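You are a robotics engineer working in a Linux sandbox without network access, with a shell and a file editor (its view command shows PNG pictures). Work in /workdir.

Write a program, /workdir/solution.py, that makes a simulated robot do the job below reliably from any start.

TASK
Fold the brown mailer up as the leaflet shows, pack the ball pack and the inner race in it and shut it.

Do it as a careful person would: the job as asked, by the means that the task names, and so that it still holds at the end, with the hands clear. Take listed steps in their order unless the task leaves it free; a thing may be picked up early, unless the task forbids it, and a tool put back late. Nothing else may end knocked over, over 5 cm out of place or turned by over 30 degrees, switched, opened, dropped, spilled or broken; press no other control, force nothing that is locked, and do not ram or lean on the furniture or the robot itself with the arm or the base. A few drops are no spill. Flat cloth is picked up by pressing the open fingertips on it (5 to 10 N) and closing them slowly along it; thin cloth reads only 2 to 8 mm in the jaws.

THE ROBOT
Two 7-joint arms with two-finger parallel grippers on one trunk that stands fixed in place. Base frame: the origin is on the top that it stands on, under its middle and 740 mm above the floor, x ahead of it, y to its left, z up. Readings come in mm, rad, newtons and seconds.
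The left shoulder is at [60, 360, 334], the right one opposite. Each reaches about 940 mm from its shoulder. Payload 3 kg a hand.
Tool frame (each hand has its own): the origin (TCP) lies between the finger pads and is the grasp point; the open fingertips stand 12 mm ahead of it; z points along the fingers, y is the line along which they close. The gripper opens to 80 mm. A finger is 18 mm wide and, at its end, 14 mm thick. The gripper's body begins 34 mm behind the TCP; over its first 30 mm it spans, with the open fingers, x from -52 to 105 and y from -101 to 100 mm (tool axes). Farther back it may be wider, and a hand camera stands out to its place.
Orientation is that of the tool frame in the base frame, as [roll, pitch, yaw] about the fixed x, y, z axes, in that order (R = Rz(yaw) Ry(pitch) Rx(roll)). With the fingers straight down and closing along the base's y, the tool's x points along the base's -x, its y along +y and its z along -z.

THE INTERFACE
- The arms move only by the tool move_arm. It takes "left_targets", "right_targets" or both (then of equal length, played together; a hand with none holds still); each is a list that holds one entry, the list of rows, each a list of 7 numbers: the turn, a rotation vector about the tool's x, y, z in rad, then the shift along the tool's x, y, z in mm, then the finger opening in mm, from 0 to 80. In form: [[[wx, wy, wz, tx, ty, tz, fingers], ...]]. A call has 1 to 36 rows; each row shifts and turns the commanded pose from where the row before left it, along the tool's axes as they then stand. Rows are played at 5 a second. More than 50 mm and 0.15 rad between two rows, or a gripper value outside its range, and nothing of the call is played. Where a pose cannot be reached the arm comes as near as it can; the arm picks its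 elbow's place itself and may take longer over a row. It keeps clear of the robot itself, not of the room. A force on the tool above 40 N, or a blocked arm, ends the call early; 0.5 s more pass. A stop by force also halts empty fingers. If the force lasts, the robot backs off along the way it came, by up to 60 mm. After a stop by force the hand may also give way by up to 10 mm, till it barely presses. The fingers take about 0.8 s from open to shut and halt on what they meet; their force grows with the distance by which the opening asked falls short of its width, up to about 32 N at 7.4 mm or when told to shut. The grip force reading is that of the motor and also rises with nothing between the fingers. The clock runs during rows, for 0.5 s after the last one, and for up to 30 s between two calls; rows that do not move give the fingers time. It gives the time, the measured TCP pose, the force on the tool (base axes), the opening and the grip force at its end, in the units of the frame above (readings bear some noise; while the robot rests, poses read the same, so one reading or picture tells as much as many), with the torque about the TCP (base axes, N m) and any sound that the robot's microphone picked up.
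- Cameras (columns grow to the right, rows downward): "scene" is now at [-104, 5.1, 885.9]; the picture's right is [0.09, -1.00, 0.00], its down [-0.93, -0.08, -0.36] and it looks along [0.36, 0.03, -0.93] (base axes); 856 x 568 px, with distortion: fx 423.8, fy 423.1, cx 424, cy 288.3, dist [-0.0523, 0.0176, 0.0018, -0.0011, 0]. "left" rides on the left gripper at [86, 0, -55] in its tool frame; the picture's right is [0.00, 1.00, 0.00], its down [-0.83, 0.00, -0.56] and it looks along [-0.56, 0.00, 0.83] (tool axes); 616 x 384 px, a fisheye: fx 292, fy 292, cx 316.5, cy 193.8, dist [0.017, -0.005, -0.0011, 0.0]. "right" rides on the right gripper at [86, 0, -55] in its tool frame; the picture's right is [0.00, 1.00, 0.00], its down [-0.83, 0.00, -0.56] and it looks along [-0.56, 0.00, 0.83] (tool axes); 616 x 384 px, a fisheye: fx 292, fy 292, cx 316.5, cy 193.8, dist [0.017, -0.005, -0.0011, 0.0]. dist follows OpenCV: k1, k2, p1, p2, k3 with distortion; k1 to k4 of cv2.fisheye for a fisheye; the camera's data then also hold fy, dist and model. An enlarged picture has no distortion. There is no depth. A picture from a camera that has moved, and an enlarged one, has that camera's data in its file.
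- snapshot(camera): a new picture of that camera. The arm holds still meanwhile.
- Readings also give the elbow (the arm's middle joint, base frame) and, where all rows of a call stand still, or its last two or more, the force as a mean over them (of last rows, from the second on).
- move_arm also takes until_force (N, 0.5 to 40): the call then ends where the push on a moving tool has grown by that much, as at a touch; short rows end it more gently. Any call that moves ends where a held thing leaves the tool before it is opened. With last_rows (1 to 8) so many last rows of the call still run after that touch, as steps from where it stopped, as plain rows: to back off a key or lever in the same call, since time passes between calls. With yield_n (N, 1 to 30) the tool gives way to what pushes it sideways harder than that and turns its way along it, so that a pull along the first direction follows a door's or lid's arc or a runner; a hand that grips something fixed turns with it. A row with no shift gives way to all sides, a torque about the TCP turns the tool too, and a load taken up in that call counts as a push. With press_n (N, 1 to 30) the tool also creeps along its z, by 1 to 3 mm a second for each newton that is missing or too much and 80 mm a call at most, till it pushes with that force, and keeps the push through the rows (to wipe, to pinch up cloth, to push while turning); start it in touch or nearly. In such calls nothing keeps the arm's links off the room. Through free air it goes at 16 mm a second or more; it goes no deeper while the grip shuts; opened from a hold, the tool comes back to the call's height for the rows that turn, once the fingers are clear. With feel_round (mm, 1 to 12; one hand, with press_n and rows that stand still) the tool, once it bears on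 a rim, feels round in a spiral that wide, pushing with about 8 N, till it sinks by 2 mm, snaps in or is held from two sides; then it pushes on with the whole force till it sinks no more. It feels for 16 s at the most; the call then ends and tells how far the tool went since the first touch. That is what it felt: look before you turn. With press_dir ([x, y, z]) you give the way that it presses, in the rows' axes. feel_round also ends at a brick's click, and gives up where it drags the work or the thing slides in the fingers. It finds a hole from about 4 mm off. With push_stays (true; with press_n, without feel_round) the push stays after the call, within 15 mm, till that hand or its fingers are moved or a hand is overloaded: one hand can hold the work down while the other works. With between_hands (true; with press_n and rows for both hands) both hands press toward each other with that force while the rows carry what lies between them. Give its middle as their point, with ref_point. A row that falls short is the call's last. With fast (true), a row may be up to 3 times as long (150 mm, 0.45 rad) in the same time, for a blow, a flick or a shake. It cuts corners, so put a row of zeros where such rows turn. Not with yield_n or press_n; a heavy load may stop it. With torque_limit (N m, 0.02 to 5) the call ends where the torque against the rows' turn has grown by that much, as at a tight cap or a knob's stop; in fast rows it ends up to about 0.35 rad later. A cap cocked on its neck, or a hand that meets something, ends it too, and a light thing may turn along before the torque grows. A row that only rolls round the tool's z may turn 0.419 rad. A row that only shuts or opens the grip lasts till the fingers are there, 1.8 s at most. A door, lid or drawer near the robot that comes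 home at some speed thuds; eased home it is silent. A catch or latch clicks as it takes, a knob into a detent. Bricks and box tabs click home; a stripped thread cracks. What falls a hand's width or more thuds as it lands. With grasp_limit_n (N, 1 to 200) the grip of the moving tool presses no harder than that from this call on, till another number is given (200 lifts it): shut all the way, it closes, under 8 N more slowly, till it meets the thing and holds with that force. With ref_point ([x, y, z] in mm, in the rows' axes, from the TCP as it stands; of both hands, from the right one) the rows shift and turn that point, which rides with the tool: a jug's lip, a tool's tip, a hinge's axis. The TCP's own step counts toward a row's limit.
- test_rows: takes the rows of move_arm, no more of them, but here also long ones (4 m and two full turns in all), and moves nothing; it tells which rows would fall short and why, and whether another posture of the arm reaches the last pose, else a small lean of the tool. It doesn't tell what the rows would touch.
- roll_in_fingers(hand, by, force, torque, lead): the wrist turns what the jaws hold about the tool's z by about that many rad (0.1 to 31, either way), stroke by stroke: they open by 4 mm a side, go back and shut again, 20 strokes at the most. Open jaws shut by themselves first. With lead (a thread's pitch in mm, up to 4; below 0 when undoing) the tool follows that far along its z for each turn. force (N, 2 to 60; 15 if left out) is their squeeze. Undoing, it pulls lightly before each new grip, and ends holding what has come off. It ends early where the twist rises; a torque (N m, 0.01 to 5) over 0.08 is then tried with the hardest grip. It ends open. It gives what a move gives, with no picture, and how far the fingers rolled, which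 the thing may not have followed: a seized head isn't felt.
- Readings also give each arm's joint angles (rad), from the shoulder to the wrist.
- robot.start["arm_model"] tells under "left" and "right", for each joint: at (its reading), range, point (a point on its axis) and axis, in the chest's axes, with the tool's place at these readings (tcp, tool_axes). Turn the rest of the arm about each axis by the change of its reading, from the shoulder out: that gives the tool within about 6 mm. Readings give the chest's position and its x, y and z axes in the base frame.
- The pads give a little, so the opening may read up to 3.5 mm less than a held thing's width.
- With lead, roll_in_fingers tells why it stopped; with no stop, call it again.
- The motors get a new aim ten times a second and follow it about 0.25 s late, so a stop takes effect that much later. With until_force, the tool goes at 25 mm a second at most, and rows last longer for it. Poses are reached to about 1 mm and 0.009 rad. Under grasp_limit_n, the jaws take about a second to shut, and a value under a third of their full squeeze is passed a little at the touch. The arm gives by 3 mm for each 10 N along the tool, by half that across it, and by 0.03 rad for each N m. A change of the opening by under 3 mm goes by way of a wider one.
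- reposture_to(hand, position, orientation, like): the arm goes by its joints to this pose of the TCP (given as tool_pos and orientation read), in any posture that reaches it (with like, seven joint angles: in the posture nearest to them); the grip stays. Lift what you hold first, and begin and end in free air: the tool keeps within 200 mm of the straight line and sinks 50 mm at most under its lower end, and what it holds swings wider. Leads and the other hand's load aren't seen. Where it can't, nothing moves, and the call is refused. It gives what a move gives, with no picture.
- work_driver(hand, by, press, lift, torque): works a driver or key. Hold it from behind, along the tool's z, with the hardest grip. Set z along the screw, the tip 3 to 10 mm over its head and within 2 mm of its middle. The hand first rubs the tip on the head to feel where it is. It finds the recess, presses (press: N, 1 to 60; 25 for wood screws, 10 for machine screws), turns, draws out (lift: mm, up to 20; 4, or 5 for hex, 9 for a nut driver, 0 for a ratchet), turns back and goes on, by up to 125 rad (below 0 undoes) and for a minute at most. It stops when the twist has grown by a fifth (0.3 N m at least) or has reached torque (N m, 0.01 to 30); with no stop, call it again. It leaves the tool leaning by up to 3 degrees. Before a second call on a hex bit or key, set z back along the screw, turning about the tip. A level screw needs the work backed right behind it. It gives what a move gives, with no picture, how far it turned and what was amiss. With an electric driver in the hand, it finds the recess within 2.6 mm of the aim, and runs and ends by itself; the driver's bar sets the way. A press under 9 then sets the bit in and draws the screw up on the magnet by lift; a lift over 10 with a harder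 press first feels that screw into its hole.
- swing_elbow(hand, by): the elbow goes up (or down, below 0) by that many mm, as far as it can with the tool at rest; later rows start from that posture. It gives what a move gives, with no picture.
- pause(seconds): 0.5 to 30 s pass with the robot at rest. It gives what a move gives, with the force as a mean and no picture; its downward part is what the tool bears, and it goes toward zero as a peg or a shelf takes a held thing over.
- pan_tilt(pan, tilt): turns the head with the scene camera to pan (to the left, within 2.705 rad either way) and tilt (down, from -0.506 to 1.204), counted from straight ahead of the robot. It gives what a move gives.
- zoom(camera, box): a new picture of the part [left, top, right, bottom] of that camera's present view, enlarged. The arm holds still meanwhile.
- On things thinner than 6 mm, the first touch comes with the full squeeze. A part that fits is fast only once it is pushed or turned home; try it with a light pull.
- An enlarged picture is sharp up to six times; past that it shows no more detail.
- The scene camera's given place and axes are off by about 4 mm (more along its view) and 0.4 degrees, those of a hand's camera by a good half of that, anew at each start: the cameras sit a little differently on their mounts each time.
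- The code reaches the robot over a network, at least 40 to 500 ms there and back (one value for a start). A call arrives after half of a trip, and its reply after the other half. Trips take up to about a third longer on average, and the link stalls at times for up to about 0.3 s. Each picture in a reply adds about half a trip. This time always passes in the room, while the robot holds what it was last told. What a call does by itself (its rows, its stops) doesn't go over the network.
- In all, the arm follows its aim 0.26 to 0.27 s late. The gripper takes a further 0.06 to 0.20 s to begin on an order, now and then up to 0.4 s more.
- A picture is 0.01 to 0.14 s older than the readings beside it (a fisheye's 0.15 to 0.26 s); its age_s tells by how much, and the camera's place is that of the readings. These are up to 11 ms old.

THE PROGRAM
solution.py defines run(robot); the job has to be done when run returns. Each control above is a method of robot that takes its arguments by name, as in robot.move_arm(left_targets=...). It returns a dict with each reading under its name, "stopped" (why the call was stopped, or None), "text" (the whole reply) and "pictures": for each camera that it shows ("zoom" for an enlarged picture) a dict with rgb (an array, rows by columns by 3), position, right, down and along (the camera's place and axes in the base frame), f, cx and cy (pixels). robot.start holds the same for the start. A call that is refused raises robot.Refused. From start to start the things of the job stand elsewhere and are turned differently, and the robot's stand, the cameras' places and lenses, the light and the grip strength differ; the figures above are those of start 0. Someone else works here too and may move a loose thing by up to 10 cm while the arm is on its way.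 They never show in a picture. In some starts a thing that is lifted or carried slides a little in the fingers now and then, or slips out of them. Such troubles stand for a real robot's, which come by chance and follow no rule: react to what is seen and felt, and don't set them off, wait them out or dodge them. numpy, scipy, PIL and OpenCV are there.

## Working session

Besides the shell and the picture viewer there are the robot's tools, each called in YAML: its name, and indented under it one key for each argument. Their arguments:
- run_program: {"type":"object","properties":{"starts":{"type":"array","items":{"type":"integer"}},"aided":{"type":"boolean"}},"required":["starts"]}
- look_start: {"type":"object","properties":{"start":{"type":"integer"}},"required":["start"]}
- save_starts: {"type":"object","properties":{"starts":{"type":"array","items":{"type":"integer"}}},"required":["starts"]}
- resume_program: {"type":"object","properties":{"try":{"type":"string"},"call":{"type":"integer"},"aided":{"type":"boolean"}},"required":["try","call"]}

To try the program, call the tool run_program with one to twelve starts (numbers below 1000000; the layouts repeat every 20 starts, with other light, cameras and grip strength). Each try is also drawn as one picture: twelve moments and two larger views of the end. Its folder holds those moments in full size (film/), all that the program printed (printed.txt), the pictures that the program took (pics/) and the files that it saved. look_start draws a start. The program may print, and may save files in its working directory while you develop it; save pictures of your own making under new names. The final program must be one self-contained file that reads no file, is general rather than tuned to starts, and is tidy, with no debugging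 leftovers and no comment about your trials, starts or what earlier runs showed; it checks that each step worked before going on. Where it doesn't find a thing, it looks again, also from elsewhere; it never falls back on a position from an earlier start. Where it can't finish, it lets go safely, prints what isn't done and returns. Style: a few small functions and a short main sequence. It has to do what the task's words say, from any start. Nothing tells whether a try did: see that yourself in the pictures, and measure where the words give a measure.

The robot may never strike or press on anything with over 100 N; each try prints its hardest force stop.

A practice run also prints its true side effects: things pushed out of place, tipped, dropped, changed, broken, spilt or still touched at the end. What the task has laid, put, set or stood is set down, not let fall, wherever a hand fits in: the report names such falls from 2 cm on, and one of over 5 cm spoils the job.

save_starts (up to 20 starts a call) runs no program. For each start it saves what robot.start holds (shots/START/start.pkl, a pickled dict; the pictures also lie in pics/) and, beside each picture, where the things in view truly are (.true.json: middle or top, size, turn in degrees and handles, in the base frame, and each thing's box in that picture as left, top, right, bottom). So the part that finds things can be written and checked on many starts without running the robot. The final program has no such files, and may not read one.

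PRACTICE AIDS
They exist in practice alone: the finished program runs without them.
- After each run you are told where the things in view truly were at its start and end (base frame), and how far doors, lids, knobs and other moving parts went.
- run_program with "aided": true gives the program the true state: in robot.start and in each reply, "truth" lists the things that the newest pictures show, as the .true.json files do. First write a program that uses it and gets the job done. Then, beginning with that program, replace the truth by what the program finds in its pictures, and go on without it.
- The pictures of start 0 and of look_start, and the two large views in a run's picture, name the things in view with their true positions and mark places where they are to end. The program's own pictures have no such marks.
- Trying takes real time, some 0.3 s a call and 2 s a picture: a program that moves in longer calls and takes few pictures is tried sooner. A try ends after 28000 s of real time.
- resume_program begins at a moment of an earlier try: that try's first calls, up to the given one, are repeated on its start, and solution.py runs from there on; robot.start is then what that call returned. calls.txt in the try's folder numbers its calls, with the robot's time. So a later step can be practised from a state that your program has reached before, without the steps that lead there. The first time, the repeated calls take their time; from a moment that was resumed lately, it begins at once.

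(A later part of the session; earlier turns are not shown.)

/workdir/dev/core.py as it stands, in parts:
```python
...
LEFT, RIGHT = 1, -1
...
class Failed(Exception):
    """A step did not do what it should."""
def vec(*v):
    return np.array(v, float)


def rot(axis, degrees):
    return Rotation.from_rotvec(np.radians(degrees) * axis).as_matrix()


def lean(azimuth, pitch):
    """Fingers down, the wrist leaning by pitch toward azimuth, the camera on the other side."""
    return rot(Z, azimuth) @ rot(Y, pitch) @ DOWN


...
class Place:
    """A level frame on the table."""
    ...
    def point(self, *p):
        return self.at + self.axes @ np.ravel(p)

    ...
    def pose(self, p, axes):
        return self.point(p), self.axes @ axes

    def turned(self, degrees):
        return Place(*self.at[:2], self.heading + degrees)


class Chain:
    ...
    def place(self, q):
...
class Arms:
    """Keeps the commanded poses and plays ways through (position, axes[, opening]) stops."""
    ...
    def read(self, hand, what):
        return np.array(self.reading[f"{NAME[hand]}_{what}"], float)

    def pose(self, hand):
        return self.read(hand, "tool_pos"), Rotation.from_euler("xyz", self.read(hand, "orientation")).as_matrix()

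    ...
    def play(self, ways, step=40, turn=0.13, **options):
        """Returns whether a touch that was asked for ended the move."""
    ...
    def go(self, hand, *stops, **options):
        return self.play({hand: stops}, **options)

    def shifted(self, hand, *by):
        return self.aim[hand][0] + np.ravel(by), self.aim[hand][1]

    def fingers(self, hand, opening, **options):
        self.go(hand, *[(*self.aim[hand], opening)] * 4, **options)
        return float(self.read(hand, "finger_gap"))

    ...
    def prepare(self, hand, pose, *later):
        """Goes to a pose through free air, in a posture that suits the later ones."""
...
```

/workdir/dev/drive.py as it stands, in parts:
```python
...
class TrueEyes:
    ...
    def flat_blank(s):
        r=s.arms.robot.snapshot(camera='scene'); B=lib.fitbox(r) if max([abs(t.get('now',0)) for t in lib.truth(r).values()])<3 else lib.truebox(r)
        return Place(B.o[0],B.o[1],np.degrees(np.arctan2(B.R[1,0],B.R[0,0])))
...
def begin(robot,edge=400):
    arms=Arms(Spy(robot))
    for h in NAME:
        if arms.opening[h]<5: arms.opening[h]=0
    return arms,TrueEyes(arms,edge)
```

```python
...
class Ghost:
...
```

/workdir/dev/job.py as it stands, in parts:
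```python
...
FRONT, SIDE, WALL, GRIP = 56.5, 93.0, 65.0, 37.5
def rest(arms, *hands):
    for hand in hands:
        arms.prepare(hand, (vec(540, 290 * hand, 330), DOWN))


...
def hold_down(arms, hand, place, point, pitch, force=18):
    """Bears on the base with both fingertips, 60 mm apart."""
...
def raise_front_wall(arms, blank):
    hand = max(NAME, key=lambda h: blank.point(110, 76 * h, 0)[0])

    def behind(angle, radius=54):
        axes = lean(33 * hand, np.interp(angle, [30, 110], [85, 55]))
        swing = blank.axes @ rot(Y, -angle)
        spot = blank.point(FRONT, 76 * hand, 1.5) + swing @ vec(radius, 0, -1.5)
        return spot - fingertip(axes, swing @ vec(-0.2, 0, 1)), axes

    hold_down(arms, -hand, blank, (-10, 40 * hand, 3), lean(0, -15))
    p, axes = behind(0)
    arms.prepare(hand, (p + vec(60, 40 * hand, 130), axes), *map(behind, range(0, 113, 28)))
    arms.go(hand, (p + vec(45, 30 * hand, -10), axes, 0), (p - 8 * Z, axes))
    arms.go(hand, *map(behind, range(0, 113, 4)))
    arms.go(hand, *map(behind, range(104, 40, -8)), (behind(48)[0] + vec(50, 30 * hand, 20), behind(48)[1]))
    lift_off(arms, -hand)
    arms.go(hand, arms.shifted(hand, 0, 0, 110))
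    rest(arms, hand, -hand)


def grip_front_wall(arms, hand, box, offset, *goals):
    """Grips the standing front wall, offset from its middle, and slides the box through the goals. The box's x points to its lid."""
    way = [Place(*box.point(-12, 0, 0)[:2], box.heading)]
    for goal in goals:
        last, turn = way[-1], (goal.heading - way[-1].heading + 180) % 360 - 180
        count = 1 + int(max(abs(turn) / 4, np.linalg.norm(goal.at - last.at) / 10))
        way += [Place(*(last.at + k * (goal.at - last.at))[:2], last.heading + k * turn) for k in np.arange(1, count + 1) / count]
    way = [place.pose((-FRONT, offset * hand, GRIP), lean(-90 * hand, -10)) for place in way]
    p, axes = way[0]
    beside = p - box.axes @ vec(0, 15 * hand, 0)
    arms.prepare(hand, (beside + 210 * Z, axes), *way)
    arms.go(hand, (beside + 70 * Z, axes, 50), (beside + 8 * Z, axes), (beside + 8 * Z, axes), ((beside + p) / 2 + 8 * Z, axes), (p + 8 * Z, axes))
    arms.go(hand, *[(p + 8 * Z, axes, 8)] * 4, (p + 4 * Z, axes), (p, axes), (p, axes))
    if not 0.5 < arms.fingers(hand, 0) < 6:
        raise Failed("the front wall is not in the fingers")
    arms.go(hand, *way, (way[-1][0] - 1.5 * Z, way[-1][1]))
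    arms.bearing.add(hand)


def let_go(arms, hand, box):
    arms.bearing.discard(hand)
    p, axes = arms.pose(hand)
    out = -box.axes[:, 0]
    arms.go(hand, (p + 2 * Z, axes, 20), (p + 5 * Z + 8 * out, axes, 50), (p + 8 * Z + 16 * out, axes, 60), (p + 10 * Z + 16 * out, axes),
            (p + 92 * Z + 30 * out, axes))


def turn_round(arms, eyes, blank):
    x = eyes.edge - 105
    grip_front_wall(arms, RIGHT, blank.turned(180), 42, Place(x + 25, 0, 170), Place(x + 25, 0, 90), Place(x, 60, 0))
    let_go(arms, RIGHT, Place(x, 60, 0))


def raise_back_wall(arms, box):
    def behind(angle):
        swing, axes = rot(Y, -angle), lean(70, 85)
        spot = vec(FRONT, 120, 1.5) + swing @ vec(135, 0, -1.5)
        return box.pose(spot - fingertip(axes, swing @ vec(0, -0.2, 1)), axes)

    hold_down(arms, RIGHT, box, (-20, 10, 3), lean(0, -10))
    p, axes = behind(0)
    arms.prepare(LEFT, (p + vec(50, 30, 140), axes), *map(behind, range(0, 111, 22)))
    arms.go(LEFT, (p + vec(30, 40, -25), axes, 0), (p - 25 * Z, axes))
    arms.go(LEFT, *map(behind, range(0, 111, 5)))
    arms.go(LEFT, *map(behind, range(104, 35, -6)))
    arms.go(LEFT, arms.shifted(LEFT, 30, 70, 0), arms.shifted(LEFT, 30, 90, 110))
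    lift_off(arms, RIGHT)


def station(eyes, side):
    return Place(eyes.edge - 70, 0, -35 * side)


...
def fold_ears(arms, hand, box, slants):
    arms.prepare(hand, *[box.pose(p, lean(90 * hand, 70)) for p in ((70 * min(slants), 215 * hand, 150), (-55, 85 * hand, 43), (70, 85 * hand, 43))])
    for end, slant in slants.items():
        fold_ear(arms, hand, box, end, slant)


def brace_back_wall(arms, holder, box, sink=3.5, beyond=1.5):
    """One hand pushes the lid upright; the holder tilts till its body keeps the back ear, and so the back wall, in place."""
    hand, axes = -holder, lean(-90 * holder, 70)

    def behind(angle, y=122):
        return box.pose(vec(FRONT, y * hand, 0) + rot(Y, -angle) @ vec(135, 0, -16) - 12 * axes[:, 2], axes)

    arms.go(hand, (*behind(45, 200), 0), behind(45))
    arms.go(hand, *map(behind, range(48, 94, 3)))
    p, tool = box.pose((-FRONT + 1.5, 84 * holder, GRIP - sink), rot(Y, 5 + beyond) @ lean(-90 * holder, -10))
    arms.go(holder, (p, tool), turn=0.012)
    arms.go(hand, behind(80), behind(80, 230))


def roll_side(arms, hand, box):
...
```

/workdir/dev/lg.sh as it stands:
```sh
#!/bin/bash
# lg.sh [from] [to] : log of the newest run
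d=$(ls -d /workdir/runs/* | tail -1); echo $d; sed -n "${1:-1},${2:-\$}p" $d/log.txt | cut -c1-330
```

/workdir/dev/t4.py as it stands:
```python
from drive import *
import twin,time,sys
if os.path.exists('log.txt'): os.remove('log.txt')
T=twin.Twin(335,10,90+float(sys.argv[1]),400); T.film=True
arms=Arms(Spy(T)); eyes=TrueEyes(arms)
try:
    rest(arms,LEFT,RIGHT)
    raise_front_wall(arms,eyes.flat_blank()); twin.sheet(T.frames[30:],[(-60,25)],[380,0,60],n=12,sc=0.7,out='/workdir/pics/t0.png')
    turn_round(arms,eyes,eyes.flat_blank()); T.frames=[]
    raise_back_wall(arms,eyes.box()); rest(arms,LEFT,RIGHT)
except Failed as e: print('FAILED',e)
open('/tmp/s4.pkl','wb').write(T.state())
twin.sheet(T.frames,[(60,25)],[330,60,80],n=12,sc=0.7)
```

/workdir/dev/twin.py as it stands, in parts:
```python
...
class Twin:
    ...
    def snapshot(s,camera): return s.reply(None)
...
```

View /workdir/pics/leaflet.png

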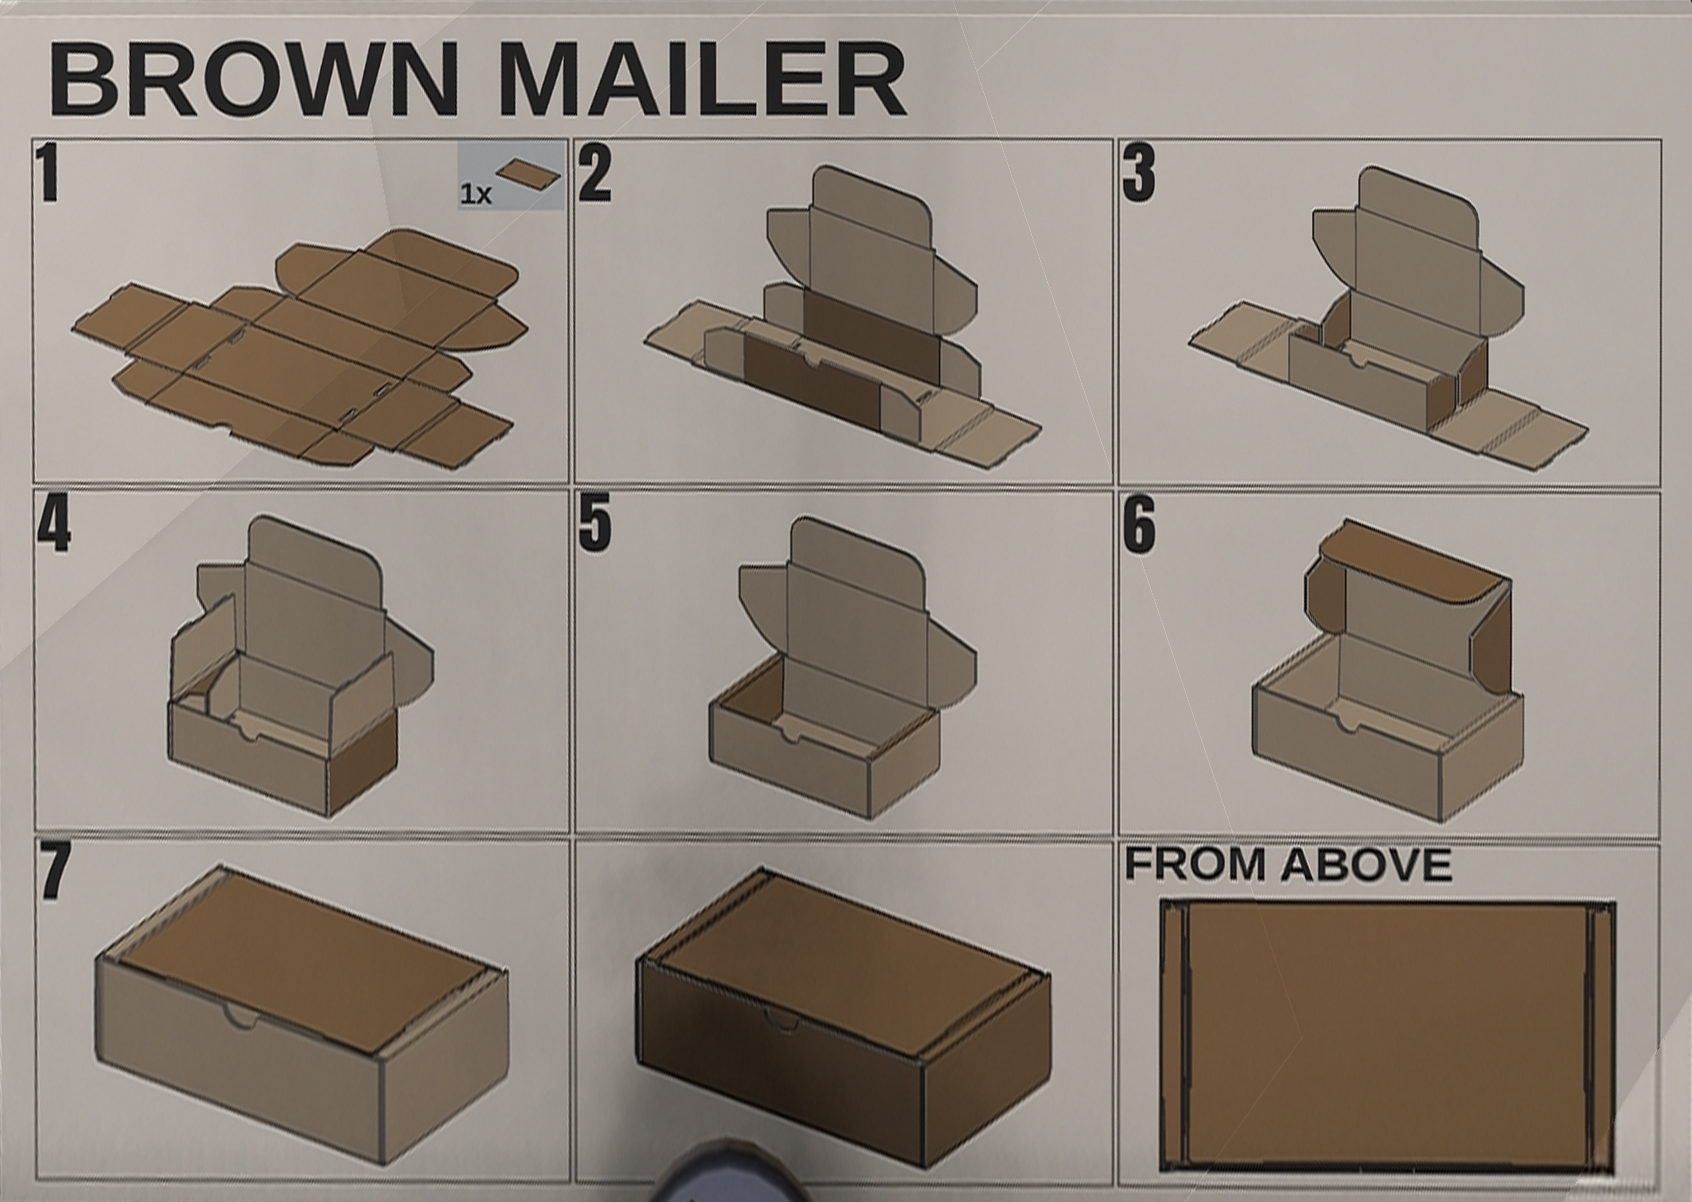

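View /workdir/start0/pics/000_scene.png

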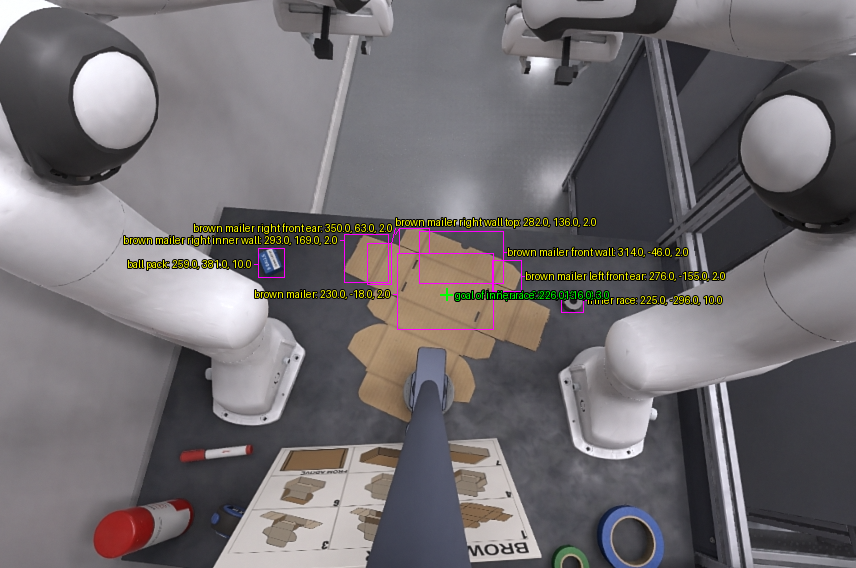

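```bash
cd /workdir/dev; cat ghost.py; time python t4.py 15; cut -c1-250 log.txt
```

```text
"""kinematic dry run: min-norm arm tracking, clearances, choice of postures"""
from kin import *
from post import family
import traceback
def step(h,q,p,R):
    for i in range(8):
        F=frames(h,q); e=np.r_[(p-F[-1][:3,3])/300,Rot.from_matrix(R@F[-1][:3,:3].T).as_rotvec()]
        if abs(e).max()<1e-3: break
        J=jac(h,F); q=q+J.T@np.linalg.solve(J@J.T+1e-4*np.eye(6),e)
    return q,abs(e).max()*300
def spheres(h,q):
    F=frames(h,q); o=[T[:3,3] for T in F]; S=[]
    seg=lambda a,b,r,n:[(*(a+(b-a)*t),r) for t in np.linspace(0,1,n)]
    S+=seg(o[1],o[2],65,4)[1:]+[(*(o[3]+s*35*F[3][:3,2]),65) for s in(-1,1)]
    k=o[4]-384*F[4][:3,2]; S+=seg(k,o[4]-200*F[4][:3,2],60,3)+seg(o[4]-200*F[4][:3,2]+70*F[4][:3,1],o[4]+70*F[4][:3,1],48,4)+[(*o[4],55)]
    S+=seg(o[6]-35*F[6][:3,2],o[6]+90*F[6][:3,2],48,3); T=F[-1]
    S+=[(*(T@[x,y,z,1])[:3],r) for x,y,z,r in[(0,-78,-62,28),(0,78,-62,28),(0,-30,-65,30),(0,30,-65,30),(94,0,-66,24),(-35,0,-63,22),(0,0,-8,18)]]
    return A(S)
def clear(h,q):
    S=spheres(h,q); P,r=S[:,:3],S[:,3]; c={}
    c['wall']=(535-abs(P[:,1])-r).min(); c['mast']=(np.hypot(P[:,0],P[:,1])-55-r).min(); c['leaflet']=np.maximum(P[:,0]+96-r,P[:,2]-r-400).min()
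    c['table']=np.maximum(P[:-7,2]-r[:-7],P[:-7,0]-r[:-7]-412).min()
    for b in HANDS:
        d=P[5:]-BASE[b]; d[:,2]-=np.clip(d[:,2],0,333); c['base'+b[0]]=(np.linalg.norm(d,axis=1)-r[5:]-85).min()
    m=np.minimum(q-LO,HI-q); c['q%d'%(m.argmin()+1)]=m.min()*150-10
    return c
def apart(qs):
    a,b=spheres('left',qs['left']),spheres('right',qs['right']); return (np.linalg.norm(a[:,None,:3]-b[:,:3],axis=2)-a[:,None,3]-b[:,3]).min()
START=pickle.load(open('/workdir/shots/0/start.pkl','rb'))
def where():
    st=[x for x in traceback.extract_stack() if x.filename.endswith('job.py')]; return '/'.join('%s:%d'%(x.name[:10],x.lineno) for x in st[-2:])
class Track:
    lim=15
    def __init__(s): s.q={h:A(START[h+'_joint angles']) for h in HANDS}; s.bad={}
    def note(s,h,err=0):
        c=clear(h,s.q[h]); c['arms']=apart(s.q); c['err']=100-err*50
        for k,v in c.items():
            if v<s.lim: s.bad[h[0]+' '+k]=min(s.bad.get(h[0]+' '+k,99),round(v))
    def row(s,h,p,R): s.q[h],err=step(h,s.q[h],p,R); s.note(h,err)
    def joint_way(s,h,p,R,like):
        q0=s.q[h]; q1,err=step(h,A(like),p,R); P0=fk(h,q0)[0]; out=[]; dev=0
        for t in np.linspace(0,1,15)[1:]:
            s.q[h]=q0+(q1-q0)*t; s.note(h,err); out.append(fk(h,s.q[h])); dev=max(dev,np.linalg.norm(out[-1][0]-P0-(p-P0)*t))
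        if dev>70: s.bad['astray']=round(dev)
        return out
    def fill(s,r):
        if s.bad: print('  [arm]',where(),s.bad,{h[0]:s.q[h].round(1).tolist() for h in HANDS if any(k[0]==h[0] for k in s.bad)}); s.bad={}
        r.update({h+'_joint angles':s.q[h] for h in HANDS}); r['arm_model']=START['arm_model']; r['chest position']=START['chest position']; return r
class Ghost:
    class Refused(Exception): pass
    def __init__(s):
        s.T=Track(); s.cmd={h:fk(h,s.T.q[h]) for h in HANDS}; s.gap={h:80 for h in HANDS}; s.start=s.reply()
    def reply(s,why=None):
        r={'stopped':why,'text':'','pictures':{},'time':0}
        for h in HANDS: r.update({h+'_tool_pos':s.cmd[h][0],h+'_orientation':Rot.from_matrix(s.cmd[h][1]).as_euler('xyz'),h+'_force':np.zeros(3),h+'_finger_gap':max(s.gap[h],3)})
        return s.T.fill(r)
    def move_arm(s,left_targets=None,right_targets=None,until_force=None,**kw):
        rows={h:t[0] for h,t in (('left',left_targets),('right',right_targets)) if t}; n=len(next(iter(rows.values())))
        for k in range(n//2 if until_force else n):
            for h in rows:
                r=A(rows[h][k]); p,R=s.cmd[h]; s.cmd[h]=(p+R@r[3:6],R@Rot.from_rotvec(r[:3]).as_matrix()); s.gap[h]=r[6]; s.T.row(h,*s.cmd[h])
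        return s.reply('as much as was asked' if until_force else None)
    def reposture_to(s,hand,position,orientation,like=None):
        s.cmd[hand]=(A(position),Rot.from_euler('xyz',orientation).as_matrix()); s.T.joint_way(hand,*s.cmd[hand],like); return s.reply()
    def snapshot(s,camera): return s.reply()
    def pause(s,seconds): return s.reply()
  [arm] raise_fron:67/hold_down:48 {'l q7': -7} {'l': [1.0, 0.5, -0.0, 2.4, -0.9, 0.3, 2.1]}
  [arm] raise_fron:67/hold_down:49 {'l q7': -9} {'l': [1.0, 0.5, -0.0, 2.4, -0.9, 0.3, 2.1]}
  [arm] raise_fron:67/hold_down:50 {'l q7': -11} {'l': [1.0, 0.5, -0.1, 2.4, -0.9, 0.3, 2.1]}
  [hits] raise_fron:70 {('left front ear/0', 'Hright body'): 7.9}
  [arm] raise_fron:70 {'l q7': -11} {'l': [1.0, 0.5, -0.1, 2.4, -0.9, 0.3, 2.1]}
  [arm] raise_fron:71 {'l q7': -11} {'l': [1.0, 0.5, -0.1, 2.4, -0.9, 0.3, 2.1]}
  [arm] raise_fron:72 {'l q7': -11} {'l': [1.0, 0.5, -0.1, 2.4, -0.9, 0.3, 2.1]}
  [arm] raise_fron:73/lift_off:55 {'l q7': -6} {'l': [0.8, 0.2, 0.1, 2.5, -0.6, 0.5, 1.8]}
  [arm] turn_round:107/grip_front:88 {'r q7': 9, 'astray': 93} {'r': [-0.4, 0.6, 1.5, 2.1, -0.8, 1.3, -3.5]}
  [arm] turn_round:107/grip_front:89 {'r q7': 13} {'r': [-0.0, 0.9, 1.0, 2.1, -1.1, 1.0, -3.3]}
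  [hits] turn_round:107/grip_front:93 {('front wall/0', 'Hright body'): 26.9}
  [hits] turn_round:107/grip_front:93 {('front wall/0', 'Hright body'): 33.6}
  [hits] turn_round:108/let_go:101 {('front wall/0', 'Hright body'): 37.5}
  [arm] turn_round:108/let_go:101 {'r mast': 1} {'r': [0.0, -0.0, 1.2, 2.8, 0.4, 0.2, -0.7]}
  [arm] raise_back:117/hold_down:47 {'r mast': 4} {'r': [0.4, 0.2, 0.7, 2.5, -0.5, 0.5, 1.5]}
  [arm] raise_back:117/hold_down:48 {'r q7': 12} {'r': [0.6, 0.5, 0.4, 2.3, -1.1, 0.4, 1.9]}
  [arm] raise_back:117/hold_down:49 {'r q7': 9} {'r': [0.6, 0.6, 0.4, 2.3, -1.1, 0.4, 1.9]}
  [arm] raise_back:117/hold_down:50 {'r q7': 7} {'r': [0.6, 0.6, 0.4, 2.3, -1.1, 0.4, 2.0]}
  [arm] raise_back:120 {'r q7': 7} {'r': [0.6, 0.6, 0.4, 2.3, -1.1, 0.4, 2.0]}
  [hits] raise_back:121 {('tuck/0', 'Hright link7'): 51.8}
  [arm] raise_back:121 {'r q7': 7} {'r': [0.6, 0.6, 0.4, 2.3, -1.1, 0.4, 2.0]}
  [hits] raise_back:122 {('tuck/0', 'Hright link7'): 52.5}
  [arm] raise_back:122 {'r q7': 7} {'r': [0.6, 0.6, 0.4, 2.3, -1.1, 0.4, 2.0]}
  [arm] raise_back:123 {'r q7': 7, 'l wall': -18} {'l': [-0.0, 0.5, -0.2, 2.0, 1.1, 1.9, 0.4], 'r': [0.6, 0.6, 0.4, 2.3, -1.1, 0.4, 2.0]}
  [arm] raise_back:124/lift_off:55 {'r q7': 12} {'r': [0.4, 0.2, 0.6, 2.4, -0.7, 0.5, 1.6]}
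  [arm] rest:8 {'l wall': -6} {'l': [0.9, -0.2, -0.7, 2.3, -0.2, 1.1, 0.3]}
  [arm] rest:8 {'astray': 71} {}
1 0 repo rest:8 l p[540.0,289.9,330.0] F[0,0,0] g80.0 [0.1,-0.2,-0.0,2.3,-0.0,1.0,0.1]  |  @335,10,2 y105 t0
2 1 repo rest:8 r p[540.0,-290.0,330.0] F[0,0,0] g80.0 [0.1,-0.2,-0.0,2.3,-0.0,1.0,0.1]  |  @335,10,2 y105 t0
3 1 snap    |  @335,10,2 y105 t0
4 1 repo hold_down:47 l p[339.7,-30.2,146.0] F[0,0,0] g80.0 [0.9,0.1,0.1,2.5,-0.6,0.5,1.7]  |  @335,10,2 y105 t0
5 2 move hold_down:48 l p[339.6,-30.2,21.0] F[0,0,0] g60.0   |  @335,10,2 y105 t0
6 4 move hold_down:49 l p[339.6,-30.2,16.6] F[0,0,0] g60.0  changed by as much as was asked |  @335,10,2 y105 t0
7 6 move hold_down:50 l p[339.5,-30.2,16.5] F[4,1,20] g60.0   |  @335,10,2 y105 t0
8 7 repo raise_front_:69 r p[536.6,-73.7,123.1] F[0,0,0] g80.0 [0.2,1.0,-0.0,1.4,0.9,2.0,0.6]  |  @335,10,2 y105 t0
9 8 move raise_front_:70 l p[339.1,-30.1,16.5] F[1,1,20] g59.9  r p[476.6,-33.7,-15.0] F[0,0,0] g-0.0   |  @334,10,2 y105 t0
10 15 move raise_front_:71 l p[339.0,-30.3,16.5] F[0,1,20] g60.0  r p[404.0,-46.3,63.3] F[2,1,1] g-0.0   | F112 @334,10,2 y105 t0
11 17 move raise_front_:72 l p[338.9,-30.3,16.5] F[0,0,20] g60.0  r p[513.1,-65.3,55.1] F[0,0,0] g-0.0   | F59 @334,10,2 y105 t0
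12 19 move lift_off:55 l p[339.6,-30.2,125.7] F[0,0,0] g60.0   | F59 @334,10,2 y105 t0
13 20 move raise_front_:74 r p[513.1,-65.3,165.1] F[0,0,0] g0.0   | F59 @334,10,2 y105 t0
14 20 repo rest:8 r p[540.0,-290.0,330.0] F[0,0,0] g0.0 [0.1,-0.2,-0.0,2.3,-0.0,1.0,0.1]  | F59 @334,10,2 y105 t0
15 20 repo rest:8 l p[540.0,289.9,330.0] F[0,0,0] g60.0 [0.1,-0.2,-0.0,2.3,-0.0,1.0,0.1]  | F59 @334,10,2 y105 t0
16 20 snap    | F59 @334,10,2 y105 t0
17 20 repo grip_front_w:88 r p[392.8,54.2,247.5] F[0,0,0] g0.0 [-0.4,0.6,1.5,2.1,-0.8,1.3,-3.5]  | F59 @334,10,2 y105 t0
18 23 move grip_front_w:89 r p[389.0,68.8,45.5] F[0,0,0] g50.0   | F59 @334,10,2 y105 t0
19 25 move grip_front_w:90 r p[388.8,68.8,38.9] F[-1,0,5] g9.4   | F70 @330,13,2 y102 t0
20 26 move grip_front_w:91 r p[389.1,68.9,38.2] F[1,0,2] g2.8   | F90 @345,14,2 y105 t0
21 34 move grip_front_w:93 r p[323.7,-51.3,37.9] F[0,0,1] g2.9   | F90 @312,19,2 y333 t1
22 38 move grip_front_w:93 r p[238.4,18.0,37.3] F[-1,1,4] g2.9   | F90 @295,61,2 y270 t0
23 39 move let_go:101 r p[208.4,18.0,129.3] F[0,0,0] g60.0   | F59 @312,61,2 y270 t0
24 39 snap    | F59 @312,61,2 y270 t0
25 40 repo hold_down:47 r p[296.5,70.8,145.4] F[0,0,0] g60.0 [0.4,0.2,0.7,2.5,-0.5,0.5,1.5]  | F59 @312,61,2 y270 t0
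26 41 move hold_down:48 r p[296.6,70.8,20.4] F[0,0,0] g60.0   | F59 @312,61,2 y270 t0
27 43 move hold_down:49 r p[296.6,70.8,16.2] F[0,0,0] g60.0  changed by as much as was asked | F59 @312,61,2 y270 t0
28 45 move hold_down:50 r p[296.5,70.8,16.1] F[3,0,20] g60.0   | F59 @312,61,2 y270 t0
29 46 repo raise_back_w:119 l p[552.9,224.6,133.1] F[0,0,0] g60.0 [0.0,0.7,-0.2,1.9,1.2,1.8,0.4]  | F59 @312,61,2 y270 t0
30 47 move raise_back_w:120 l p[502.9,194.7,-32.0] F[0,0,0] g0.0  r p[296.4,70.8,16.1] F[2,0,20] g60.0   | F59 @312,61,2 y270 t0
31 53 move raise_back_w:121 l p[340.3,186.9,137.5] F[4,0,1] g-0.0  r p[296.1,70.9,16.1] F[0,0,19] g60.0   | F59 B106 T-4 lw13 @312,61,2 y270 t0
32 55 move raise_back_w:122 l p[492.2,188.5,76.5] F[0,0,0] g0.0  r p[296.2,70.8,16.1] F[0,0,19] g60.0   | F59 B51 @312,61,2 y270 t0
33 57 move raise_back_w:123 l p[522.2,278.5,186.5] F[0,0,0] g0.0  r p[296.2,70.8,16.1] F[0,0,19] g60.0   | F59 B51 @312,61,2 y270 t0
34 58 move lift_off:55 r p[296.6,70.8,125.3] F[0,0,0] g60.0   | F59 B51 @312,61,2 y270 t0
35 59 repo rest:8 l p[540.0,289.9,330.0] F[0,0,0] g0.0 [0.9,-0.2,-0.7,2.3,-0.2,1.1,0.3]  | F59 B51 @312,61,2 y270 t0
36 59 repo rest:8 r p[540.0,-290.0,330.0] F[0,0,0] g60.0 [0.1,-0.2,-0.0,2.3,-0.0,1.0,0.1]  | F59 B51 @312,61,2 y270 t0
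real	1m35.429s
user	1m33.132s
sys	0m0.415s
```

```bash
cd /workdir/dev; python - <<'E'
import re
s=open('job.py').read()
s=s.replace("hold_down(arms, -hand, blank, (-10, 40 * hand, 3), lean(0, -15))","hold_down(arms, -hand, blank, (-10, 40 * hand, 3), lean(10 * hand, -10))")
s=s.replace("np.interp(angle, [30, 110], [85, 55])","np.interp(angle, [30, 108], [85, 60])")
s=s.replace("*map(behind, range(0, 113, 28))","*map(behind, range(0, 109, 27))").replace("range(0, 113, 4)","range(0, 109, 4)").replace("range(104, 40, -8)","range(100, 40, -8)")
s=s.replace("hold_down(arms, RIGHT, box, (-20, 10, 3), lean(0, -10))","hold_down(arms, RIGHT, box, (-20, 10, 3), lean(14, -10))")
s=s.replace("range(0, 111, 22)","range(0, 105, 26)").replace("range(0, 111, 5)","range(0, 109, 4)").replace("range(104, 35, -6)","range(100, 35, -6)")
s=s.replace("arms.shifted(LEFT, 30, 70, 0), arms.shifted(LEFT, 30, 90, 110))","arms.shifted(LEFT, 15, 42, 0), arms.shifted(LEFT, 15, 45, 130))")
s=s.replace("""    x = eyes.edge - 105
    grip_front_wall(arms, RIGHT, blank.turned(180), 42, Place(x + 25, 0, 170), Place(x + 25, 0, 90), Place(x, 60, 0))
    let_go(arms, RIGHT, Place(x, 60, 0))""","""    x = eyes.edge - 80
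    goal = Place(x - 15, 50, 0)
    grip_front_wall(arms, RIGHT, blank.turned(180), 42, Place(x, 0, 170), Place(x, 0, 90), goal)
    let_go(arms, RIGHT, goal)""")
open('job.py','w').write(s)
E
cat > g3.py <<'E'
from drive import *
from ghost import Ghost
class E: edge=400
for hd in (15,0,-12):
    print('heading',hd)
    G=Ghost(); arms=Arms(G); rest(arms,LEFT,RIGHT)
    b=Place(335,10,hd); raise_front_wall(arms,b); turn_round(arms,E,b)
    if hd==0: raise_back_wall(arms,Place(320,50,0)); rest(arms,LEFT,RIGHT)
E
time python g3.py
```

```text
heading 15
  [arm] turn_round:108/grip_front:88 {'r q7': 8, 'astray': 93} {'r': [-0.4, 0.6, 1.5, 2.1, -0.8, 1.3, -3.5]}
  [arm] turn_round:108/grip_front:89 {'r q7': 13} {'r': [-0.0, 0.9, 1.0, 2.1, -1.1, 1.0, -3.3]}
  [arm] turn_round:109/let_go:101 {'r mast': -2} {'r': [-0.2, -0.1, 1.5, 2.8, 0.7, 0.3, -0.9]}
heading 0
  [arm] raise_fron:71 {'l arms': 14, 'r arms': 14} {'l': [0.4, 0.6, -0.0, 2.2, 0.8, 1.3, 0.3], 'r': [0.5, 0.6, 0.4, 2.3, -1.2, 0.4, 1.8]}
  [arm] turn_round:108/grip_front:88 {'astray': 77} {}
  [arm] turn_round:109/let_go:101 {'r mast': 10} {'r': [0.1, -0.1, 1.1, 2.8, 0.5, 0.2, -0.8]}
  [arm] raise_back:118/hold_down:47 {'r mast': 13} {'r': [0.1, 0.2, 0.9, 2.5, -0.6, 0.5, 1.3]}
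  [arm] rest:8 {'astray': 74} {}
heading -12
  [arm] turn_round:109/let_go:101 {'r mast': 12} {'r': [0.3, -0.0, 0.9, 2.8, 0.4, 0.2, -0.8]}
real	0m16.137s
user	0m14.755s
sys	0m0.706s
```

```bash
cd /workdir; cat > solution.py <<'E'
import sys; sys.path.insert(0,'/workdir/dev')
from drive import *
def run(robot):
    arms,eyes=begin(robot)
    try:
        rest(arms,LEFT,RIGHT)
        raise_front_wall(arms,eyes.flat_blank()); turn_round(arms,eyes,eyes.flat_blank())
        raise_back_wall(arms,eyes.box())
        rest(arms,LEFT,RIGHT)
        box=station(eyes,LEFT); grip_front_wall(arms,RIGHT,eyes.box(),42,box); eyes.box()
        fold_ears(arms,LEFT,box,{1:39}); let_go(arms,RIGHT,box); rest(arms,LEFT,RIGHT)
        box=station(eyes,RIGHT); grip_front_wall(arms,LEFT,eyes.box(),84,box); eyes.box()
        fold_ears(arms,RIGHT,box,{-1:0,1:39}); eyes.box()
        arms.robot.chunk=8
        brace_back_wall(arms,LEFT,box); arms.robot.snapshot(camera='right')
        roll_side(arms,RIGHT,box); print(arms.reading['text'][:300])
        arms.robot.snapshot(camera='right')
        let_go(arms,LEFT,box); rest(arms,LEFT,RIGHT)
    except Failed as e: print('FAILED',e)
    eyes.box()
E
```

```text
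(no output)
```

resume_program:
  try: "025_start0"
  call: 44
  aided: true

```text
start 0: the program ran to its end; ended at 173 s after 21 calls; force stops 0; side effects: parcel front is still touched; picture: runs/037_start0/film.png
truly, at the start (base frame, mm): brown mailer middle [230.0, -18.0, 2.0], turned 71.0 degrees; ball pack middle [259.0, 381.0, 10.0], turned 33.0 degrees; brown mailer inside top [226.0, -16.0, 3.0], turned 71.0 degrees; inner race middle [225.0, -296.0, 10.0], turned 119.0 degrees; brown mailer front wall middle [314.0, -46.0, 2.0], turned to 0.0 degrees (shut 90.0, open 0.0); brown mailer right front ear middle [350.0, 63.0, 2.0], turned to -0.0 degrees (shut 90.0, open 0.0); brown mailer left front ear middle [276.0, -155.0, 2.0], turned to -0.0 degrees (shut 90.0, open 0.0); brown mailer right inner wall middle [293.0, 169.0, 2.0], turned to 0.0 degrees (shut 90.0, open 0.0); brown mailer right wall top middle [282.0, 136.0, 2.0], turned to 0.0 degrees (shut 90.0, open 0.0)
truly, at the end (base frame, mm): brown mailer middle [288.0, 20.0, 2.0], turned 105.0 degrees; ball pack middle [259.0, 381.0, 10.0], turned 33.0 degrees; brown mailer inside top [284.0, 19.0, 3.0], turned 105.0 degrees; inner race middle [225.0, -296.0, 10.0], turned 119.0 degrees; brown mailer front wall middle [364.0, 41.0, 24.0], turned to 45.6 degrees (shut 90.0, open 0.0); brown mailer right front ear middle [333.0, 152.0, 24.0], turned to 0.0 degrees (shut 90.0, open 0.0); brown mailer right outer wall middle [255.0, 142.0, 2.0], turned to 0.8 degrees (shut 90.0, open 0.0); brown mailer left front ear middle [393.0, -70.0, 24.0], turned to 1.3 degrees (shut 90.0, open 0.0); brown mailer right wall top middle [246.0, 177.0, 3.0], turned to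 -0.0 degrees (shut 90.0, open 0.0); brown mailer right inner wall middle [236.0, 211.0, 3.0], turned to -0.0 degrees (shut 90.0, open 0.0); brown mailer back wall middle [202.0, -3.0, 2.0], turned to -0.2 degrees (shut 90.0, open 0.0); brown mailer left outer wall middle [321.0, -101.0, 2.0], turned to -0.0 degrees (shut 90.0, open 0.0); brown mailer right back ear middle [173.0, 108.0, 2.0], turned to 0.1 degrees (shut 90.0, open 0.0); brown mailer left wall top middle [330.0, -136.0, 2.0], turned to 0.9 degrees (shut 90.0, open 0.0); brown mailer left back ear middle [233.0, -114.0, 2.0], turned to 0.0 degrees (shut 90.0, open 0.0); brown mailer left inner wall middle [340.0, -170.0, 2.0], turned to 0.1 degrees (shut 90.0, open 0.0)
truly, parts that move: brown mailer front wall turns from 90 (shut) to 0 (open) degrees: 0 at the start, 0 to 107.3 on the way, 45.6 at the end; brown mailer right front ear turns from 90 (shut) to 0 (open) degrees: -0 at the start, -0 to -0 on the way, 0 at the end; brown mailer left front ear turns from 90 (shut) to 0 (open) degrees: -0 at the start, -0 to 1.3 on the way, 1.3 at the end; brown mailer right inner wall turns from 90 (shut) to 0 (open) degrees: 0 at the start, 0 to 0 on the way, -0 at the end; brown mailer right wall top turns from 90 (shut) to 0 (open) degrees: 0 at the start, 0 to 0 on the way, -0 at the end; brown mailer left back ear turns from 90 (shut) to 0 (open) degrees: 0 at the start, 0 to 0 on the way, 0 at the end; brown mailer left wall top turns from 90 (shut) to 0 (open) degrees: 1.3 at the start, 0.9 to 1.3 on the way, 0.9 at the end; brown mailer left outer wall turns from 90 (shut) to 0 (open) degrees: -0 at the start, -0 to 0.1 on the way, -0 at the end
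FAILED the front wall is not in the fingers
```

```bash
cd /workdir; dev/lg.sh
```

```text
/workdir/runs/037_start0
1 121 repo rest:8 l p[540.0,289.8,330.0] F[0,0,0] g0.1 [0.1,-0.2,0.1,2.3,0.0,1.0,0.1]  |  @312,24,2 y105 t0
2 124 repo rest:8 r p[540.0,-289.7,330.3] F[1,0,0] g0.0 [0.2,-0.2,-0.0,2.3,-0.0,1.0,0.2]  |  @312,24,2 y105 t0
3 0 snap    |  @312,24,2 y105 t0
4 128 repo hold_down:47 l p[316.4,-16.8,144.8] F[0,1,0] g0.1 [0.5,0.1,0.4,2.6,-0.4,0.5,1.4]  |  @312,24,2 y105 t0
5 129 move hold_down:48 l p[318.5,-15.8,21.2] F[0,0,0] g59.8   |  @312,24,2 y105 t0
6 132 move hold_down:49 l p[318.2,-17.1,16.8] F[1,0,1] g59.8  stopped in row 8 (left hand): the force on the tool changed by as much as w |  @312,24,2 y105 t0
7 134 move hold_down:50 l p[318.2,-17.1,16.5] F[-1,1,14]T0.20 g59.9   |  @312,24,2 y105 t0
8 138 repo raise_front_:69 r p[514.4,-58.6,123.5] F[0,0,0] g0.0 [0.3,0.9,0.0,1.5,0.9,2.0,0.5]  |  @312,24,2 y105 t0
9 140 move raise_front_:70 l p[318.2,-17.1,16.5] F[0,1,13]T0.16 g59.9  r p[453.5,-19.3,-15.6] F[0,0,0] g0.0   |  @312,24,2 y105 t0
10 146 move raise_front_:71 l p[317.7,-16.9,16.5] F[-2,3,15]T0.22 g59.9  r p[386.3,-30.9,64.5] F[2,-1,-2] g0.0   | F107 @311,25,2 y105 t0
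11 149 move raise_front_:72 l p[317.8,-17.0,16.5] F[-1,4,15]T0.18 g59.9  r p[490.6,-51.0,55.0] F[1,0,0] g0.0   | F54 @311,25,2 y105 t0
12 151 move lift_off:55 l p[317.3,-16.1,126.6] F[0,0,0] g59.8   | F54 @311,25,2 y105 t0
13 152 move raise_front_:74 r p[490.4,-49.7,165.7] F[0,0,1] g0.0   | F54 @311,25,2 y105 t0
14 155 repo rest:8 r p[540.5,-290.5,330.0] F[0,0,0] g0.0 [0.2,-0.2,-0.0,2.3,-0.0,1.0,0.1]  | F54 @311,25,2 y105 t0
15 158 repo rest:8 l p[539.6,289.9,330.3] F[0,0,0] g59.8 [0.1,-0.2,0.0,2.3,0.0,1.0,0.1]  | F54 @311,25,2 y105 t0
16 0 snap    | F54 @311,25,2 y105 t0
17 166 repo grip_front_w:88 r p[370.4,68.9,247.4] F[1,0,1] g0.0 [-0.3,0.6,1.5,2.1,-0.8,1.2,-3.5]  | F54 @311,25,2 y105 t0
18 168 move grip_front_w:89 r p[367.2,82.8,45.5] F[1,0,0] g50.4   | F44 @301,21,2 y106 t0
19 171 move grip_front_w:90 r p[369.5,84.2,47.1] F[3,-4,23]T0.78 g14.1   | F46 @288,20,2 y105 t0
20 173 move grip_front_w:91 r p[369.5,84.3,47.1] F[3,-3,22]T0.84 g14.1   | F46 @288,20,2 y105 t0
21 0 snap    | F46 @288,20,2 y105 t0
```

View /workdir/runs/037_start0/film.png

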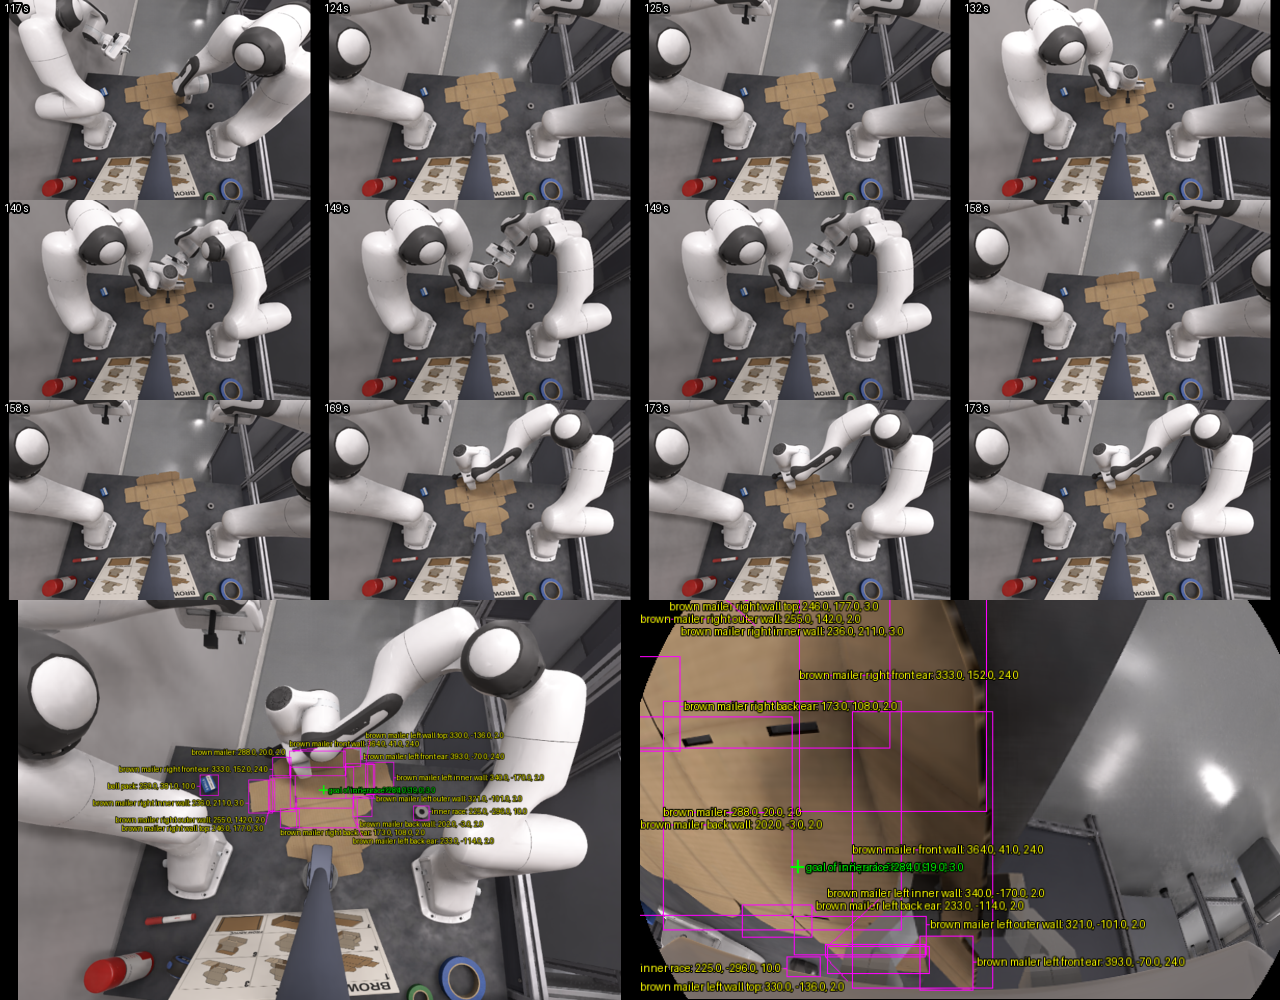

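```bash
cd /workdir/dev; python - <<'E'
s=open('job.py').read()
a=s.index("def grip_front_wall"); b=s.index("def let_go")
s=s[:a]+'''def grip_front_wall(arms, hand, box, slant, offset, *goals):
    """Grips the standing front wall, offset from its middle, and slides the box through the goals. The box's x points to its lid."""
    out = 42 * np.tan(np.radians(slant))
    way = [Place(*box.point(-0.4 * out, 0, 0)[:2], box.heading)]
    for goal in goals:
        last, turn = way[-1], (goal.heading - way[-1].heading + 180) % 360 - 180
        count = 1 + int(max(abs(turn) / 4, np.linalg.norm(goal.at - last.at) / 10))
        way += [Place(*(last.at + k * (goal.at - last.at))[:2], last.heading + k * turn) for k in np.arange(1, count + 1) / count]
    way = [place.pose((-FRONT, offset * hand, GRIP), lean(-90 * hand, -10)) for place in way]
    p, axes = way[0]
    wide = p - 0.6 * out * box.axes[:, 0] + 6 * Z
    arms.prepare(hand, (wide + 200 * Z, axes), *way)
    arms.go(hand, (wide + 70 * Z, axes, 56), (wide, axes), (wide, axes, 40), (wide, axes, 28), (wide, axes, 20))
    arms.go(hand, ((wide + p) / 2 + 4 * Z, axes, 13), *[(p + 8 * Z, axes, 8)] * 3, (p + 4 * Z, axes), (p, axes), (p, axes))
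    if not 0.5 < arms.fingers(hand, 0) < 6:
        raise Failed("the front wall is not in the fingers")
    arms.go(hand, *way, (way[-1][0] - 1.5 * Z, way[-1][1]))
    arms.bearing.add(hand)


'''+s[b:]
s=s.replace("blank.turned(180), 42,","blank.turned(180), 35, 42,")
s=s.replace('''    arms.go(hand, (*behind(45, 200), 0), behind(45))
    arms.go(hand, *map(behind, range(48, 94, 3)))
    p, tool = box.pose((-FRONT + 1.5, 84 * holder, GRIP - sink), rot(Y, 5 + beyond) @ lean(-90 * holder, -10))
    arms.go(holder, (p, tool), turn=0.012)
''','''    def tilted(degrees, sink):
        return box.pose(vec(-FRONT + degrees / 4, 84 * holder, GRIP - sink), rot(Y, degrees) @ lean(-90 * holder, -10))

    arms.play({hand: [(*behind(38, 200), 0), behind(38)], holder: [tilted(-3, 1)]})
    arms.go(hand, *map(behind, range(42, 94, 3)))
    arms.go(holder, tilted(5 + beyond, sink), turn=0.014)
''')
open('job.py','w').write(s)
s=open('../solution.py').read()
s=s.replace("eyes.box(),42,box","eyes.box(),33,42,box").replace("eyes.box(),84,box","eyes.box(),33,84,box")
open('../solution.py','w').write(s)
E
```

```text
(no output)
```

resume_program:
  try: "025_start0"
  call: 44
  aided: true

```text
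start 0: the program ran to its end; ended at 141 s after 10 calls; force stops 1, the hardest at 40 N; side effects: parcel is still touched; picture: runs/038_start0/film.png
truly, at the start (base frame, mm): brown mailer middle [230.0, -18.0, 2.0], turned 71.0 degrees; ball pack middle [259.0, 381.0, 10.0], turned 33.0 degrees; brown mailer inside top [226.0, -16.0, 3.0], turned 71.0 degrees; inner race middle [225.0, -296.0, 10.0], turned 119.0 degrees; brown mailer front wall middle [314.0, -46.0, 2.0], turned to 0.0 degrees (shut 90.0, open 0.0); brown mailer right front ear middle [350.0, 63.0, 2.0], turned to -0.0 degrees (shut 90.0, open 0.0); brown mailer left front ear middle [276.0, -155.0, 2.0], turned to -0.0 degrees (shut 90.0, open 0.0); brown mailer right inner wall middle [293.0, 169.0, 2.0], turned to 0.0 degrees (shut 90.0, open 0.0); brown mailer right wall top middle [282.0, 136.0, 2.0], turned to 0.0 degrees (shut 90.0, open 0.0)
truly, at the end (base frame, mm): brown mailer middle [311.0, 25.0, 2.0], turned 106.0 degrees; ball pack middle [259.0, 381.0, 10.0], turned 33.0 degrees; brown mailer inside top [308.0, 24.0, 3.0], turned 106.0 degrees; inner race middle [225.0, -296.0, 10.0], turned 119.0 degrees; brown mailer left front ear middle [427.0, -63.0, 2.0], turned to 0.0 degrees (shut 90.0, open 0.0); brown mailer left outer wall middle [345.0, -97.0, 2.0], turned to 0.1 degrees (shut 90.0, open 0.0); brown mailer front wall middle [397.0, 48.0, 2.0], turned to 0.0 degrees (shut 90.0, open 0.0); brown mailer back wall middle [225.0, 1.0, 2.0], turned to -0.0 degrees (shut 90.0, open 0.0); brown mailer left back ear middle [258.0, -110.0, 2.0], turned to 0.0 degrees (shut 90.0, open 0.0); brown mailer left wall top middle [355.0, -131.0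, 2.0], turned to 1.2 degrees (shut 90.0, open 0.0); brown mailer left inner wall middle [364.0, -165.0, 2.0], turned to 0.1 degrees (shut 90.0, open 0.0); brown mailer right outer wall middle [278.0, 146.0, 2.0], turned to 0.0 degrees (shut 90.0, open 0.0); brown mailer lid middle [141.0, -23.0, 2.0], turned to 0.0 degrees (shut 90.0, open 0.0); brown mailer right back ear middle [196.0, 112.0, 2.0], turned to 0.0 degrees (shut 90.0, open 0.0); brown mailer right front ear middle [365.0, 159.0, 2.0], turned to 0.0 degrees (shut 90.0, open 0.0); brown mailer left lid wing middle [170.0, -125.0, 2.0], turned to 0.0 degrees (shut 90.0, open 0.0)
truly, parts that move: brown mailer front wall turns from 90 (shut) to 0 (open) degrees: 0 at the start, 0 to 0 on the way, 0 at the end; brown mailer right front ear turns from 90 (shut) to 0 (open) degrees: -0 at the start, -0 to -0 on the way, 0 at the end; brown mailer left front ear turns from 90 (shut) to 0 (open) degrees: -0 at the start, -0 to -0 on the way, 0 at the end; brown mailer right inner wall turns from 90 (shut) to 0 (open) degrees: 0 at the start, 0 to 0 on the way, 0 at the end; brown mailer right wall top turns from 90 (shut) to 0 (open) degrees: 0 at the start, 0 to 0 on the way, 0 at the end; brown mailer left back ear turns from 90 (shut) to 0 (open) degrees: 0 at the start, 0 to 0 on the way, 0 at the end; brown mailer left wall top turns from 90 (shut) to 0 (open) degrees: 1.3 at the start, 1.2 to 1.3 on the way, 1.2 at the end; brown mailer left outer wall turns from 90 (shut) to 0 (open) degrees: -0 at the start, -0 to 0.1 on the way, 0.1 at the end
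FAILED stopped in row 6 (left hand): the force on the tool passed its limit at 40 N (the readings are from after the stop); the commanded pose is now the measured one
```

```bash
cd /workdir; dev/lg.sh 16
```

```text
/workdir/runs/038_start0
```

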